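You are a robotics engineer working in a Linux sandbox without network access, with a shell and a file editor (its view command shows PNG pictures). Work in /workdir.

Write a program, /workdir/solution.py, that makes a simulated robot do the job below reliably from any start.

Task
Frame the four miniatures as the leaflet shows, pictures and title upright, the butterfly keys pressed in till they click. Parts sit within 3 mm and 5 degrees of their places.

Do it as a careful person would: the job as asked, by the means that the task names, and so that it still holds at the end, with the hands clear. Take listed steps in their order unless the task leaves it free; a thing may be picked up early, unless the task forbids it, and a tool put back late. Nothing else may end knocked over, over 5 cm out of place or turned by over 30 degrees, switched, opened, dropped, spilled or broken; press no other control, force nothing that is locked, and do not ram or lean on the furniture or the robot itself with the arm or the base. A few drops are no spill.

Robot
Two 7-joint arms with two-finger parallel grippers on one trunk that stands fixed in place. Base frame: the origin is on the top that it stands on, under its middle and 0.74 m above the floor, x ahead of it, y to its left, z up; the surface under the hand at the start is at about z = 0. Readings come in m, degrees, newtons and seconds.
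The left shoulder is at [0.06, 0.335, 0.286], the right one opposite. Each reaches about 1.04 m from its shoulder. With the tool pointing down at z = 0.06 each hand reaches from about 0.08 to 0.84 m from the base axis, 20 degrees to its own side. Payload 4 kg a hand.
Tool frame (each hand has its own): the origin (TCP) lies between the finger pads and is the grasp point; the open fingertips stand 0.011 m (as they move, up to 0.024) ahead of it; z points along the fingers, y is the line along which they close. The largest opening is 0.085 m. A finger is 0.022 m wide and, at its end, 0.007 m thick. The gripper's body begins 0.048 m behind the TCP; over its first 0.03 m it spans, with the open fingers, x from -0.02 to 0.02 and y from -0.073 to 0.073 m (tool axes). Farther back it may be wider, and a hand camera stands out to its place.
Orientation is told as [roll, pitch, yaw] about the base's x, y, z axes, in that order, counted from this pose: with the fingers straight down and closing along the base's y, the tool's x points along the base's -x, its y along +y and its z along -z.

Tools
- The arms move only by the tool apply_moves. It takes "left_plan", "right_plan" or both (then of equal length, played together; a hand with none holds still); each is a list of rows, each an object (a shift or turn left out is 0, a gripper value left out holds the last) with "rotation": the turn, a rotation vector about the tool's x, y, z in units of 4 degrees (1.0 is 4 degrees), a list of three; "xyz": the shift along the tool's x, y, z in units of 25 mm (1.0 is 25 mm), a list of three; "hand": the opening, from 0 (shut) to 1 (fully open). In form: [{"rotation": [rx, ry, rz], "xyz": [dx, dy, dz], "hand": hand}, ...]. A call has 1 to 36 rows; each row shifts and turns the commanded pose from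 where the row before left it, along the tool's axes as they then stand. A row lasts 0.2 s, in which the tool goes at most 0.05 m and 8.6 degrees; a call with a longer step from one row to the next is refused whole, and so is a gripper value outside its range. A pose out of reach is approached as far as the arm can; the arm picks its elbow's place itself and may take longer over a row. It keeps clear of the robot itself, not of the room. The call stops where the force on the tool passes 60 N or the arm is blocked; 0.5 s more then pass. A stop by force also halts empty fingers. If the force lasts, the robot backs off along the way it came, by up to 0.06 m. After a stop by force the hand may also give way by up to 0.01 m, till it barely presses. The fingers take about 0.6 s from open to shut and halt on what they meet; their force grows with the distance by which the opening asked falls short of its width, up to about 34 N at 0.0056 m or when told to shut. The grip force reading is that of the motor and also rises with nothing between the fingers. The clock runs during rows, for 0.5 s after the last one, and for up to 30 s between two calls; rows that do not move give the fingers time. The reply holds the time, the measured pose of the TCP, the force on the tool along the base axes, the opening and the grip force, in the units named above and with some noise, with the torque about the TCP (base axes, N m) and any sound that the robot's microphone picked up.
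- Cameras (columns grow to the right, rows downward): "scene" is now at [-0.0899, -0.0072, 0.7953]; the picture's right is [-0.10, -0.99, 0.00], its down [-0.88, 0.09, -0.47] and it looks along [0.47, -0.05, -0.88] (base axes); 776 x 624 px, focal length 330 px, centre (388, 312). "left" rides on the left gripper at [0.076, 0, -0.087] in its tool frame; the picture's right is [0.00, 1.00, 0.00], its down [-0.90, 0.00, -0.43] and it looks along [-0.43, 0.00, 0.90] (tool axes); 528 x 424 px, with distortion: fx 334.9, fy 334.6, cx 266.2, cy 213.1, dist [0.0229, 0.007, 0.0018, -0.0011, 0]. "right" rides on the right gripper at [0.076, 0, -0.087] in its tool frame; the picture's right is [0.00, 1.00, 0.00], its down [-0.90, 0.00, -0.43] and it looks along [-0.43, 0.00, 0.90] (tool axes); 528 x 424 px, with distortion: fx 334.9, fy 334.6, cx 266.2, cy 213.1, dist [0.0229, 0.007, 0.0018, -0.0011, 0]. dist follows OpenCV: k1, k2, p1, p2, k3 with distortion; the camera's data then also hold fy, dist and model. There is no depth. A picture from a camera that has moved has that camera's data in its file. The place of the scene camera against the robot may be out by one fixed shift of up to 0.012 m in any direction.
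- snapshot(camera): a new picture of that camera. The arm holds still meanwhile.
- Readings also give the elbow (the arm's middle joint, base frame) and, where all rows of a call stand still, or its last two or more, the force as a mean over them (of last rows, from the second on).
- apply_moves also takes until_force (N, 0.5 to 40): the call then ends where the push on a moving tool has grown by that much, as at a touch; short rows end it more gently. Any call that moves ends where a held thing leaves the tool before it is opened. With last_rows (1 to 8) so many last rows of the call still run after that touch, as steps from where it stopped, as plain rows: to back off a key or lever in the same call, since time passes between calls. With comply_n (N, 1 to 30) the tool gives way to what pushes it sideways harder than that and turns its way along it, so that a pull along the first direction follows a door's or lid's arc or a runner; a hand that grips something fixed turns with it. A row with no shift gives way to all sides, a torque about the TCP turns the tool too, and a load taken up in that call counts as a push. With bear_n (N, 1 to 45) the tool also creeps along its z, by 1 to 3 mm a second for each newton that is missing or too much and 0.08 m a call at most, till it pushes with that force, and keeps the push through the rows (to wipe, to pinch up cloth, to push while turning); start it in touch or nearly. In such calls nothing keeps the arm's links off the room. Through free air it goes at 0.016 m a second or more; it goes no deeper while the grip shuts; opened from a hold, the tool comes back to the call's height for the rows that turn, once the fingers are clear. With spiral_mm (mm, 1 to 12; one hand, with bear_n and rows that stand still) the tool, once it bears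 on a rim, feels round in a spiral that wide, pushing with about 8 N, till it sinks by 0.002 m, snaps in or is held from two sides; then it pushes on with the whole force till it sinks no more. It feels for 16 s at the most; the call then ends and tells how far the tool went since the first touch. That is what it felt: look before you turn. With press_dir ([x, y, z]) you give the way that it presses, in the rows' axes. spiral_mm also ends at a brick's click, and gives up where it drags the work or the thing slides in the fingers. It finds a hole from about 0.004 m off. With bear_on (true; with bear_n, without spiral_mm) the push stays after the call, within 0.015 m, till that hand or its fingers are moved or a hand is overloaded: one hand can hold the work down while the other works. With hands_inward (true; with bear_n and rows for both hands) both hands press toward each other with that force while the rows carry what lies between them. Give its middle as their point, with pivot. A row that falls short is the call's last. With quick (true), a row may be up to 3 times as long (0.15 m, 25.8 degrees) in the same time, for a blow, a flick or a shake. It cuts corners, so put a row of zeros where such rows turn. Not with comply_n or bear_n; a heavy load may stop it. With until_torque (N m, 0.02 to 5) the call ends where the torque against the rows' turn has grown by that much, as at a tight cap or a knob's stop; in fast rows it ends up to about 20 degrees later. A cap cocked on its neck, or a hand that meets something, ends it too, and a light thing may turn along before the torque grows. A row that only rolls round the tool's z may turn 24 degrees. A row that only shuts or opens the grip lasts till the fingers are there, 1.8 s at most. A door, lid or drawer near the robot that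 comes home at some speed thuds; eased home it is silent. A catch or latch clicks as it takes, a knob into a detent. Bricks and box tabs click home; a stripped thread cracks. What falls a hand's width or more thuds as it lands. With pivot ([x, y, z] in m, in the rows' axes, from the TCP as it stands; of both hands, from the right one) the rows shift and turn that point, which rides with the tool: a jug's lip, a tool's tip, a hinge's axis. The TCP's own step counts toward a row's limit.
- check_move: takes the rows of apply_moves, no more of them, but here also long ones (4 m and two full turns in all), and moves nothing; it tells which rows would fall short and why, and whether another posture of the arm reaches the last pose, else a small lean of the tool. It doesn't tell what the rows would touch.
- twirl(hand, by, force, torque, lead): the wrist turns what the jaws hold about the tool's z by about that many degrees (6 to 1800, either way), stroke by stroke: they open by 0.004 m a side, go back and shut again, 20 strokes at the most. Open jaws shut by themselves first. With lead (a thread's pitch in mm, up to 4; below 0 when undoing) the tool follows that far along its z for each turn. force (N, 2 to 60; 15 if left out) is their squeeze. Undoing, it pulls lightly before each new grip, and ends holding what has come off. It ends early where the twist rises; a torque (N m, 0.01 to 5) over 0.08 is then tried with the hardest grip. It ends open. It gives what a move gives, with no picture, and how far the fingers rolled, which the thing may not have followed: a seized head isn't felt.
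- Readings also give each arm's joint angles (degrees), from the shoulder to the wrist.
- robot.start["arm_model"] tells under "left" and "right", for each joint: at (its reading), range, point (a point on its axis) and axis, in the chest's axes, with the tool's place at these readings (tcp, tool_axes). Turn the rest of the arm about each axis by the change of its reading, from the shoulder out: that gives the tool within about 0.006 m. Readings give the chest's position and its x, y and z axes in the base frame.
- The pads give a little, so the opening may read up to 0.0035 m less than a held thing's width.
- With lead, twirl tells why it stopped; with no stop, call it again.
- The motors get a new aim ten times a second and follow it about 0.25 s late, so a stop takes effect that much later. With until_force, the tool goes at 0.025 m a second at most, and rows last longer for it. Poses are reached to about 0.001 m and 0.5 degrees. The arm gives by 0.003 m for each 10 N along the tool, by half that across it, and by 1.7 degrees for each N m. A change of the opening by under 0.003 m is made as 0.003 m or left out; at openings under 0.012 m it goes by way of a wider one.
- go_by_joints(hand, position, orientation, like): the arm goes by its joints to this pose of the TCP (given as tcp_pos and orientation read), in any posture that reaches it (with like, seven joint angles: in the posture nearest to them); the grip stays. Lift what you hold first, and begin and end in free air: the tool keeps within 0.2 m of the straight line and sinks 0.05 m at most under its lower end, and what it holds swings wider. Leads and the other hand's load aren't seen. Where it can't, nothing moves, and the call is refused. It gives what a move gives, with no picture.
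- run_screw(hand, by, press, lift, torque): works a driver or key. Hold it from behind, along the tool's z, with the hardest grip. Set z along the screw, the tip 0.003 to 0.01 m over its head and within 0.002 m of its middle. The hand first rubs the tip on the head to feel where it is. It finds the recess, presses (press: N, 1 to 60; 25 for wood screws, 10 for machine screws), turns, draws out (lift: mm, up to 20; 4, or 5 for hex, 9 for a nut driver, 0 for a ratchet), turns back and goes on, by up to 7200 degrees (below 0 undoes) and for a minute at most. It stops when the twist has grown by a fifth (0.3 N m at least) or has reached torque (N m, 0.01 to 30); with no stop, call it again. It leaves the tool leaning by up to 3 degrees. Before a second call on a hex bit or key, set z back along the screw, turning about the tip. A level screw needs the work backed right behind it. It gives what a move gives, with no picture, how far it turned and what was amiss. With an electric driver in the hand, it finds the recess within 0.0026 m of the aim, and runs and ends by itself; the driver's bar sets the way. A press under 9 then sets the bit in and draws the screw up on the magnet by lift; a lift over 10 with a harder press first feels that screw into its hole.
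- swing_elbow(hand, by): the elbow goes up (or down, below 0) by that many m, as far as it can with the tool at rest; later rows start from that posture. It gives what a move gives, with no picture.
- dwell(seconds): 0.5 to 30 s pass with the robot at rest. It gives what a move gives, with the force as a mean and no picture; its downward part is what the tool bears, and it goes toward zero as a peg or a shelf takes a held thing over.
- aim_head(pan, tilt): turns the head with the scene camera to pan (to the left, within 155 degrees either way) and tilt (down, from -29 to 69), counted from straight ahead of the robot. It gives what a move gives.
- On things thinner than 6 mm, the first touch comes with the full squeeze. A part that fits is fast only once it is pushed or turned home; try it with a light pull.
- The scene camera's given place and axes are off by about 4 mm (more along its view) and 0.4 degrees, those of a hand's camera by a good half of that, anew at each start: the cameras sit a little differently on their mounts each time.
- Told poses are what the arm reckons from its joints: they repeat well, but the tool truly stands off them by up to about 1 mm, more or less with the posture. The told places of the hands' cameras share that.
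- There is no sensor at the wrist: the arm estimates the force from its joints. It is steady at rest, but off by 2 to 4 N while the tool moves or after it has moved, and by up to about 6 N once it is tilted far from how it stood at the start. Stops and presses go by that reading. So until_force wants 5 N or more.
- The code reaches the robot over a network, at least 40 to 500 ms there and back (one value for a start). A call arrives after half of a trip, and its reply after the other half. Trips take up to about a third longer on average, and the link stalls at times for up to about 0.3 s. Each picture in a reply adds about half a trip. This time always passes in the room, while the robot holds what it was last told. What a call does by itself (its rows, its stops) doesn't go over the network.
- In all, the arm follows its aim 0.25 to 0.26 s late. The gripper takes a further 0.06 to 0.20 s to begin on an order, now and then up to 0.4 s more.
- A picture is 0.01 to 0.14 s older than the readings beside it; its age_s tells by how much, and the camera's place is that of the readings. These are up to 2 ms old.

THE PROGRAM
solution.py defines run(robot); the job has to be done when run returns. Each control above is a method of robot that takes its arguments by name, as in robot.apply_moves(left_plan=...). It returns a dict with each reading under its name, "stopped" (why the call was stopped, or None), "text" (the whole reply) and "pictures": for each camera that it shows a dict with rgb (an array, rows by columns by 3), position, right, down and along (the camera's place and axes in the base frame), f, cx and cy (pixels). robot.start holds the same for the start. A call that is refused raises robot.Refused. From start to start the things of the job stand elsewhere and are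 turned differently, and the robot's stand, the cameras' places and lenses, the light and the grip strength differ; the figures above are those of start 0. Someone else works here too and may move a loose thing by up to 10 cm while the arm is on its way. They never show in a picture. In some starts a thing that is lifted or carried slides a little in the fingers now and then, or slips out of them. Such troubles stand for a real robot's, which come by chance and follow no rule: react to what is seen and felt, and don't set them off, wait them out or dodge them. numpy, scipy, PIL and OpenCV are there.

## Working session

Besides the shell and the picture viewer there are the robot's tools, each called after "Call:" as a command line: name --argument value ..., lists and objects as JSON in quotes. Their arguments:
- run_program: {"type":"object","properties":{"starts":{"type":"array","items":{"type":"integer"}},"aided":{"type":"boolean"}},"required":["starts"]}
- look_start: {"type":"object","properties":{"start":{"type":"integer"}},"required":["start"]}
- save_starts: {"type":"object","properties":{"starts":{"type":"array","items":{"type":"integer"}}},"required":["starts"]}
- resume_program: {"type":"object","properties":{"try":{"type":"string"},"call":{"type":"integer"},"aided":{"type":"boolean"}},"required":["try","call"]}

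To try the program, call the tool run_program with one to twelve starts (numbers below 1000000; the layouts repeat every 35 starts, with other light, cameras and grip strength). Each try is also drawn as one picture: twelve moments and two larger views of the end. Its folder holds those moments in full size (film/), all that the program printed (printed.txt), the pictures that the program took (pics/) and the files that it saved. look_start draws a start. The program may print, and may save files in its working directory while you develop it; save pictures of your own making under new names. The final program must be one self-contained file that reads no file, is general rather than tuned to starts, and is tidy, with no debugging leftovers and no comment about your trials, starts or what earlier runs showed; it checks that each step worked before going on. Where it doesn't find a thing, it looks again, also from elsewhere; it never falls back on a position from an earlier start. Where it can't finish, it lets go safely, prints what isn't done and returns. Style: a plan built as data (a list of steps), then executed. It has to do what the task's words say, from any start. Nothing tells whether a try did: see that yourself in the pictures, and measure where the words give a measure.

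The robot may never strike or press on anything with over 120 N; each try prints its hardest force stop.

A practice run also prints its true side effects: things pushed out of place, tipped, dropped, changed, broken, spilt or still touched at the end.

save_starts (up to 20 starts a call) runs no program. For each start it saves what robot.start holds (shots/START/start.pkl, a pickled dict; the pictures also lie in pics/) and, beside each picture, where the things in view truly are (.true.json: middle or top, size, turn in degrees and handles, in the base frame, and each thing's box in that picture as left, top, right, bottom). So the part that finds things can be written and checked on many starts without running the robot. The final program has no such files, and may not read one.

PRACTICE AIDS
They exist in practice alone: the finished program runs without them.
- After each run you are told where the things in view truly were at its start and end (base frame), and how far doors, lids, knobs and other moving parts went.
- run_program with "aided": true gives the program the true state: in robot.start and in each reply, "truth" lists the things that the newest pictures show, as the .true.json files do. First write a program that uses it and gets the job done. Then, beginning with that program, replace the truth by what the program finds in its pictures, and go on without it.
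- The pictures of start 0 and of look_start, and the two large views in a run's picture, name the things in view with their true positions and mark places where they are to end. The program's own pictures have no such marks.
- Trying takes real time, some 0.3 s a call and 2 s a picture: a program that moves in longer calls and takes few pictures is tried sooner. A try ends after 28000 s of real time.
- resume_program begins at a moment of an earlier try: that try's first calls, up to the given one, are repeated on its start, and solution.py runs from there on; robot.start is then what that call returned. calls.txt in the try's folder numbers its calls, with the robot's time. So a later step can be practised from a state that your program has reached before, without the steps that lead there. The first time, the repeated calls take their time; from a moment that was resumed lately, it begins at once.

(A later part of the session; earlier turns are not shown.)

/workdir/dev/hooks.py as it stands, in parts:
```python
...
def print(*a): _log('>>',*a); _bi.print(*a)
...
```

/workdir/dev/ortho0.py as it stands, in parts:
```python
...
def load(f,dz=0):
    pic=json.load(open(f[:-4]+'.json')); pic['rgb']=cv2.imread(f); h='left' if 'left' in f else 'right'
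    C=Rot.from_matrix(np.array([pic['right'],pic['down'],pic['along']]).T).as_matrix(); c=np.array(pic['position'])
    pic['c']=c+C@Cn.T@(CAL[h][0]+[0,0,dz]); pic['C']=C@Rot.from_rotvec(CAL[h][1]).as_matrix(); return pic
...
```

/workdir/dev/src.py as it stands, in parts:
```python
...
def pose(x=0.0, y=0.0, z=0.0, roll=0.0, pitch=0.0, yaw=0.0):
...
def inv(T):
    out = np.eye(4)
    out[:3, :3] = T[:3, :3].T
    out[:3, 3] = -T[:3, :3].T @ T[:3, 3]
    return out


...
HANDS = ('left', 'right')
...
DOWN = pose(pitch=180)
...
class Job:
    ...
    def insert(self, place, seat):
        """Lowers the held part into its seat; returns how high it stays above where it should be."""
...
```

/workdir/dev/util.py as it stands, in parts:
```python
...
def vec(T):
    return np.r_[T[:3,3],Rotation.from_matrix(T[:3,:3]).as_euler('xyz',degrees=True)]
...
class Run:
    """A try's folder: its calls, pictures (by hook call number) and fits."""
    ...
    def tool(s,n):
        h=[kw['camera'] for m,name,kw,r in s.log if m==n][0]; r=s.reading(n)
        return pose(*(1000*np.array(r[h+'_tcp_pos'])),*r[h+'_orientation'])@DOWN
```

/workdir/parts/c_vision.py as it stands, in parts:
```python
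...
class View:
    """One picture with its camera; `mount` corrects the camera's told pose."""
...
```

View /tmp/m.png

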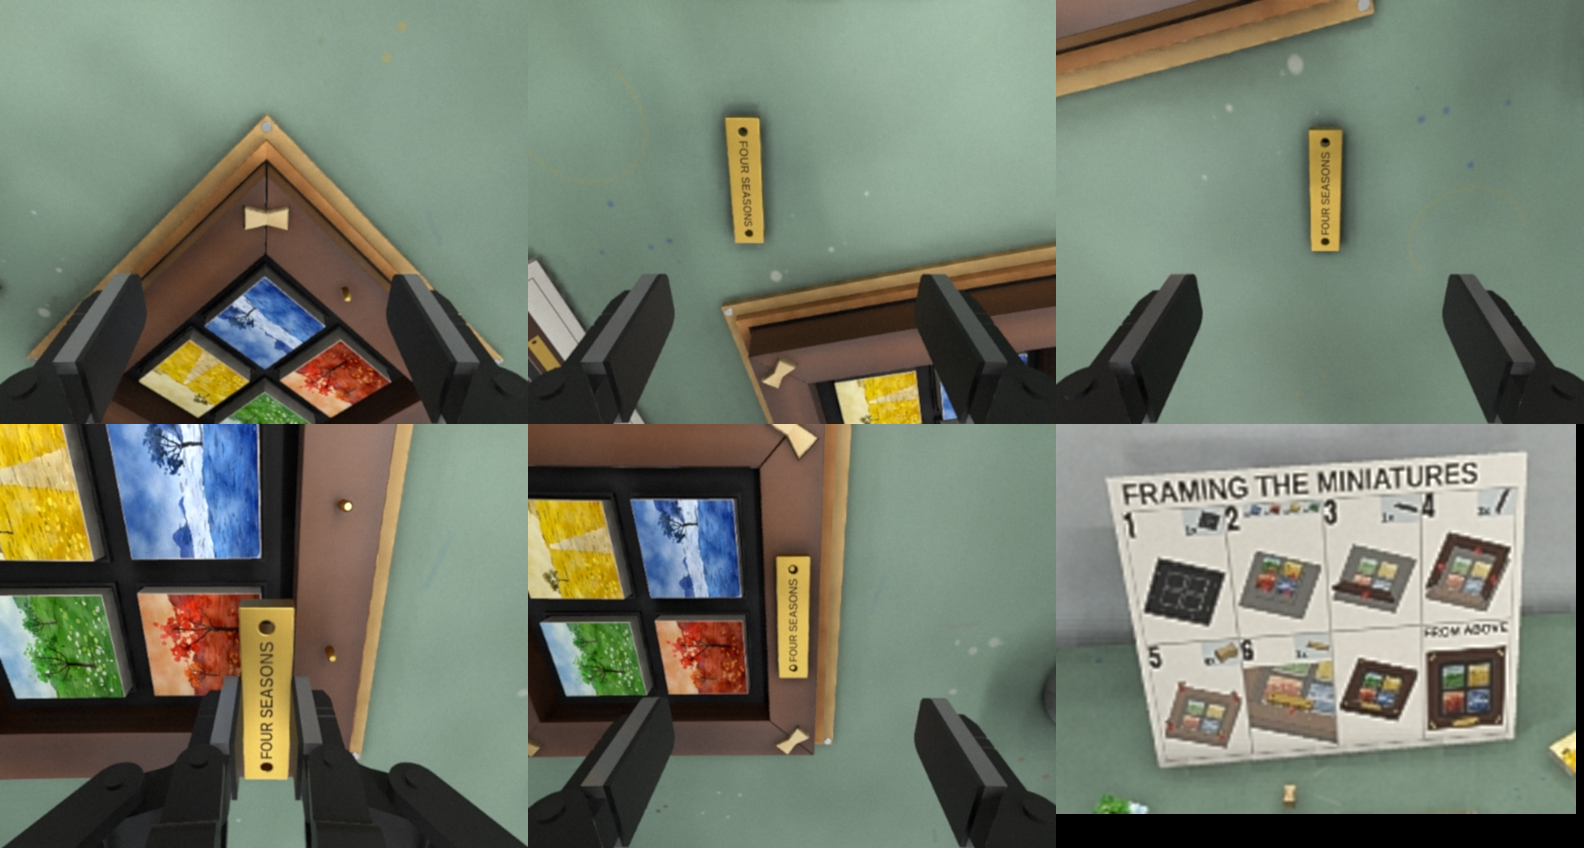

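```bash
cd /workdir && python3 - <<'EOF'
import sys; sys.path.insert(0,'/workdir/dev')
from util import *
R=Run('009_start0')
st=pickle.load(open('/workdir/shots/0/start.pkl','rb'))
off={}
for h in HANDS:
    T=pose(*(1000*np.array(st[h+'_tcp_pos'])),*st[h+'_orientation'])@DOWN
    off[h]=inv(T)@View(st['pictures'][h]).told; print(h,vec(off[h]))
prev=None
for n,name,kw,r in R.log:
    if name=='snapshot' and kw['camera']!='scene':
        p=dict(r['pictures'][kw['camera']]); p['rgb']=np.zeros((424,528,3))
        print(n,prev,kw['camera'],vec(inv(R.tool(n))@View(p).told@inv(off[kw['camera']])),p.get('age_s'))
    prev=name
print(p.keys(), {k:v for k,v in p.items() if k!='rgb'})
EOF
```

```text
left [ 76.1    0.03 -86.6  -25.27  -0.    90.08]
right [ 75.8    0.31 -87.46 -25.27  -0.01  89.99]
6 go_by_joints left [-0.42  0.01 -0.01 -0.21 -0.26 -0.13] 0.018
12 go_by_joints left [-1.06  0.96 -0.55 -0.13 -0.31  0.03] 0.046
18 apply_moves left [-0.74  0.54 -0.46 -0.08 -0.34 -0.09] 0.028
27 apply_moves left [-0.69  1.04 -1.11 -0.17 -0.3  -0.07] 0.05
29 go_by_joints left [ 0.01  0.73 -0.04 -0.15 -0.15 -0.09] 0.044
35 go_by_joints left [-0.12  0.1   0.25 -0.15 -0.09 -0.05] 0.03
42 apply_moves left [-0.21  0.34  0.06 -0.19 -0.1  -0.04] 0.03
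51 apply_moves left [ 0.01  0.31 -0.14 -0.17  0.07 -0.04] 0.034
58 go_by_joints right [-0.41 -0.91 -0.07  0.04 -0.47  0.11] 0.031
64 go_by_joints right [-1.58 -0.27 -0.44 -0.15 -0.33 -0.01] 0.037
71 apply_moves right [-1.15 -0.39 -0.23 -0.15 -0.3   0.01] 0.045
80 apply_moves right [-1.24 -0.01 -0.33 -0.19 -0.32  0.06] 0.028
87 go_by_joints left [-0.17  0.64 -0.09 -0.23 -0.24 -0.09] 0.022
93 go_by_joints left [-0.26  0.26 -0.42 -0.16 -0.06 -0.07] 0.024
99 apply_moves left [-0.07  0.23 -0.16 -0.12 -0.09 -0.03] 0.042
108 apply_moves left [-0.09  0.55 -0.29 -0.17 -0.14 -0.06] 0.023
110 go_by_joints left [-0.23  0.43 -0.01 -0.18 -0.23 -0.04] 0.038
112 go_by_joints left [-0.89 -0.48 -0.13  0.15 -0.25 -0.09] 0.047
118 go_by_joints left [-0.8   0.61 -0.28 -0.23 -0.23  0.  ] 0.041
125 apply_moves left [-0.39  0.7   0.1  -0.24 -0.19 -0.02] 0.019
dict_keys(['position', 'right', 'down', 'along', 'f', 'cx', 'cy', 'fy', 'dist', 'model', 'age_s', 'rgb']) {'position': array([ 0.25, -0.15,  0.23]), 'right': array([-1.,  0.,  0.]), 'down': array([0.  , 0.9 , 0.43]), 'along': array([-0.  ,  0.43, -0.9 ]), 'f': 334.9, 'cx': 266.2, 'cy': 213.1, 'fy': 334.6, 'dist': array([ 0.02,  0.01,  0.  , -0.  ,  0.  ]), 'model': 'radial', 'age_s': 0.019}
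```

```bash
cd /workdir && python3 - <<'EOF'
import sys; sys.path.insert(0,'/workdir/dev')
from util import *
st=pickle.load(open('/workdir/shots/0/start.pkl','rb'))
off={}
for h in HANDS:
    T=pose(*(1000*np.array(st[h+'_tcp_pos'])),*st[h+'_orientation'])@DOWN
    off[h]=inv(T)@View(st['pictures'][h]).told
for run in ('007_start0','009_start0'):
  log=pickle.load(open(f'/workdir/runs/{run}/log.pkl','rb')); prev=None
  for n,name,kw,r in log:
    if name=='snapshot' and kw['camera']!='scene' and prev[0]=='go_by_joints':
        h=kw['camera']; p=dict(r['pictures'][h]); p['rgb']=np.zeros((424,528,3))
        C=pose(*(1000*np.array(prev[1]['position'])),*prev[1]['orientation'])@DOWN
        rr=prev[2]; Tr=pose(*(1000*np.array(rr[h+'_tcp_pos'])),*rr[h+'_orientation'])@DOWN
        D=View(p).told@inv(off[h])
        print(n,h[0],'read-cmd',vec(inv(C)@Tr),'cam-cmd',vec(inv(C)@D),'campos in read tool',(inv(Tr)@View(p).told)[:3,3]-off[h][:3,3])
    prev=(name,kw,r)
EOF
```

```text
6 l read-cmd [-0.21 -0.31  0.8   0.1  -0.1  -0.11] cam-cmd [-1.42 -0.14  0.17  0.07 -0.54 -0.21] campos in read tool [-0.55 -0.02 -0.03]
8 l read-cmd [ 0.01  0.39 -0.1   0.1  -0.1  -0.11] cam-cmd [-0.12  0.2  -0.    0.07 -0.15 -0.17] campos in read tool [-0.05 -0.32  0.17]
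14 r read-cmd [-0.13  0.3  -0.1  -0.1   0.1  -0.15] cam-cmd [-1.36 -0.88 -0.5  -0.01 -0.35 -0.03] campos in read tool [-0.54 -0.89  0.19]
16 r read-cmd [-0.17  0.34 -0.   -0.2  -0.    0.25] cam-cmd [ 0.16  0.36  0.21 -0.17 -0.04  0.31] campos in read tool [0.4  0.13 0.27]
18 r read-cmd [-0.09  0.02  0.3  -0.1   0.1  -0.08] cam-cmd [ 0.27 -0.07  0.17 -0.06  0.08 -0.06] campos in read tool [ 0.4  -0.01 -0.1 ]
20 r read-cmd [ 0.3   0.46  0.21  0.2  -0.1  -0.02] cam-cmd [ 0.11 -0.98  0.22  0.33 -0.34  0.02] campos in read tool [ 0.17 -1.2   0.33]
26 r read-cmd [-0.14  0.2   0.6  -0.1  -0.1  -0.04] cam-cmd [-0.12  0.37  0.7  -0.08 -0.12  0.  ] campos in read tool [0.05 0.25 0.13]
37 r read-cmd [-0.49 -0.73  0.3  -0.3  -0.   -0.14] cam-cmd [ 0.26 -1.02  0.   -0.09 -0.2  -0.13] campos in read tool [ 1.05  0.06 -0.03]
43 r read-cmd [-0.4  -0.33 -0.   -0.1  -0.2  -0.04] cam-cmd [-0.31 -1.12 -0.28  0.13 -0.41  0.02] campos in read tool [ 0.4  -0.35 -0.  ]
57 l read-cmd [-0.22  0.2   0.6  -0.1  -0.2  -0.07] cam-cmd [-0.82  0.75  0.07 -0.32 -0.47 -0.17] campos in read tool [-0.2   0.08 -0.17]
63 l read-cmd [ 0.25  0.09 -0.5  -0.2  -0.2  -0.25] cam-cmd [-0.05  0.81 -0.53 -0.41 -0.47 -0.35] campos in read tool [0.1  0.27 0.33]
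74 l read-cmd [-0.02 -0.05 -0.3  -0.1   0.2   0.04] cam-cmd [-1.33  0.44 -0.71 -0.09 -0.16  0.05] campos in read tool [-0.77  0.52  0.06]
80 l read-cmd [-0.45 -0.04 -0.5  -0.1  -0.2   0.05] cam-cmd [-0.7   0.49 -0.69 -0.26 -0.37 -0.08] campos in read tool [-0.    0.12  0.03]
91 l read-cmd [-0.36  0.01 -0.1  -0.1   0.3   0.01] cam-cmd [-1.36  0.25 -0.41 -0.22 -0.16 -0.01] campos in read tool [-0.31  0.04  0.3 ]
96 r read-cmd [-0.07 -0.48  0.4  -0.   -0.1  -0.08] cam-cmd [-1.34 -0.86 -0.22  0.02 -0.51  0.02] campos in read tool [-0.64 -0.22 -0.07]
103 r read-cmd [ 0.39 -0.42 -0.1   0.    0.1  -0.34] cam-cmd [-0.6   0.09 -0.3  -0.19 -0.12 -0.28] campos in read tool [-0.64  0.29  0.1 ]
114 r read-cmd [-0.24  0.28  0.3   0.1   0.1  -0.07] cam-cmd [-1.15 -0.27 -0.51  0.02 -0.28  0.02] campos in read tool [-0.34 -0.55 -0.3 ]
120 r read-cmd [ 0.03  0.24 -0.    0.1   0.1   0.16] cam-cmd [-0.97 -0.92 -0.47  0.07 -0.33  0.15] campos in read tool [-0.35 -1.22  0.1 ]
131 r read-cmd [-0.22  0.15  0.4   0.2  -0.2   0.13] cam-cmd [-1.1  -1.05 -0.36  0.1  -0.54  0.18] campos in read tool [-0.36 -1.29 -0.3 ]
137 r read-cmd [-0.24 -0.21  0.3  -0.2  -0.   -0.04] cam-cmd [-0.27 -1.04  0.07  0.04 -0.22  0.08] campos in read tool [ 0.3  -0.3   0.06]
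148 r read-cmd [ 0.08  0.02  0.3  -0.    0.2   0.16] cam-cmd [0.16 0.06 0.48 0.09 0.16 0.22] campos in read tool [0.14 0.26 0.23]
150 r read-cmd [-0.38 -0.2  -0.2   0.2   0.1  -0.12] cam-cmd [-1.46 -1.02 -0.77  0.1  -0.32 -0.09] campos in read tool [-0.43 -0.94 -0.  ]
156 r read-cmd [-0.12  0.74 -0.1  -0.2   0.    0.06] cam-cmd [-0.64 -0.41 -0.57 -0.21 -0.4   0.08] campos in read tool [ 0.1  -1.13  0.06]
6 l read-cmd [-0.18  0.58  0.26  0.   -0.2  -0.  ] cam-cmd [-0.6   0.59  0.25 -0.21 -0.46 -0.13] campos in read tool [-0.03 -0.48  0.33]
12 l read-cmd [ 0.35 -0.1  -0.04  0.1  -0.1   0.06] cam-cmd [-0.71  0.86 -0.59 -0.03 -0.41  0.09] campos in read tool [-0.59  0.81 -0.13]
29 l read-cmd [-0.62 -0.55 -0.34  0.    0.2  -0.05] cam-cmd [-0.61  0.17 -0.38 -0.15  0.05 -0.14] campos in read tool [0.24 0.37 0.17]
35 l read-cmd [-0.19  0.07 -0.54 -0.    0.2  -0.24] cam-cmd [-0.31  0.17 -0.29 -0.15  0.11 -0.29] campos in read tool [ 0.01 -0.2   0.37]
58 r read-cmd [-0.49 -0.28 -0.44  0.    0.3   0.12] cam-cmd [-0.89 -1.18 -0.51  0.04 -0.17  0.23] campos in read tool [ 0.31 -0.69  0.56]
64 r read-cmd [ 0.31  0.2   0.46 -0.   -0.2  -0.24] cam-cmd [-1.27 -0.06  0.01 -0.15 -0.53 -0.25] campos in read tool [-1.08 -0.51  0.  ]
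87 l read-cmd [-0.05  0.21 -0.14 -0.1  -0.2  -0.12] cam-cmd [-0.22  0.86 -0.23 -0.33 -0.44 -0.21] campos in read tool [0.19 0.18 0.23]
93 l read-cmd [-0.12 -0.12  0.56  0.1  -0.1  -0.14] cam-cmd [-0.38  0.15  0.14 -0.06 -0.16 -0.2 ] campos in read tool [-0.17 -0.06 -0.33]
110 l read-cmd [-0.08 -0.1   0.18 -0.1   0.   -0.2 ] cam-cmd [-0.31  0.32  0.17 -0.28 -0.23 -0.25] campos in read tool [0.12 0.1  0.3 ]
112 l read-cmd [-0.36 -0.34  0.07  0.1   0.    0.01] cam-cmd [-1.25 -0.82 -0.06  0.25 -0.25 -0.08] campos in read tool [-0.52 -0.38  0.2 ]
118 l read-cmd [-0.06  0.23  0.38  0.    0.1   0.06] cam-cmd [-0.86  0.84  0.1  -0.23 -0.13  0.07] campos in read tool [-0.45  0.27  0.03]
```

```bash
cd /workdir && python3 - <<'EOF'
import sys; sys.path.insert(0,'/workdir/dev')
from util import *
for runs in (('007_start0','009_start0'),('008_start4',),('008_start0',)):
 D={h:[] for h in HANDS}
 for run in runs:
  log=pickle.load(open(f'/workdir/runs/{run}/log.pkl','rb')); prev=None
  for n,name,kw,r in log:
    if name=='snapshot' and kw['camera']!='scene' and prev[0]=='go_by_joints':
        h=kw['camera']; p=dict(r['pictures'][h]); p['rgb']=np.zeros((424,528,3))
        C=pose(*(1000*np.array(prev[1]['position'])),*prev[1]['orientation'])@DOWN
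        rr=prev[2]; Tr=pose(*(1000*np.array(rr[h+'_tcp_pos'])),*rr[h+'_orientation'])@DOWN
        D[h].append((C,Tr,View(p).told))
    prev=(name,kw,r)
 for h in HANDS:
  if len(D[h])<4: continue
  for k,nm in ((0,'cmd'),(1,'read')):
    off=inv(D[h][0][k])@D[h][0][2]
    def res(x):
        out=[]
        for d in D[h]:
            M=d[k]@off@pose(*x[:6]); M[:3,3]+=x[6:9]; M[:3,:3]=pose(0,0,0,*x[9:12])[:3,:3]@M[:3,:3]
            out.append(vec(inv(M)@d[2])*(1,1,1,2,2,2))
        return np.r_[np.ravel(out),x[[8,11]]*3]
    s=least_squares(res,np.zeros(12)); print(runs[0],h,nm,len(D[h]),'base err',s.x[6:],'off',vec(off@pose(*s.x[:6])),'res',s.fun[:-2].reshape(-1,6).std(0)/(1,1,1,2,2,2))
EOF
```

```text
007_start0 left cmd 16 base err [-0.29 -0.32  0.    0.01  0.2  -0.  ] off [ 75.65  -0.19 -86.43 -25.5    0.03  89.95] res [0.35 0.48 0.34 0.17 0.11 0.11]
007_start0 left read 16 base err [-0.27 -0.28 -0.   -0.    0.18  0.  ] off [ 75.78  -0.07 -86.48 -25.49   0.02  90.02] res [0.26 0.22 0.15 0.04 0.03 0.04]
007_start0 right cmd 18 base err [-0.31  0.43  0.    0.04  0.17 -0.  ] off [ 75.63  -0.06 -87.27 -25.49   0.03  90.02] res [0.35 0.33 0.28 0.12 0.12 0.14]
007_start0 right read 18 base err [-0.26  0.61  0.   -0.01  0.2  -0.  ] off [ 75.72   0.04 -87.4  -25.49  -0.01  90.05] res [0.28 0.25 0.2  0.04 0.05 0.03]
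008_start0 right cmd 4 base err [-0.18  0.44  0.    0.01  0.25 -0.  ] off [ 75.72  -0.04 -87.37 -25.53   0.03  90.11] res [0.16 0.31 0.26 0.12 0.13 0.09]
008_start0 right read 4 base err [-0.08  0.4  -0.    0.02  0.17  0.  ] off [ 75.81   0.06 -87.53 -25.5    0.    90.07] res [0.17 0.2  0.17 0.02 0.03 0.02]
```

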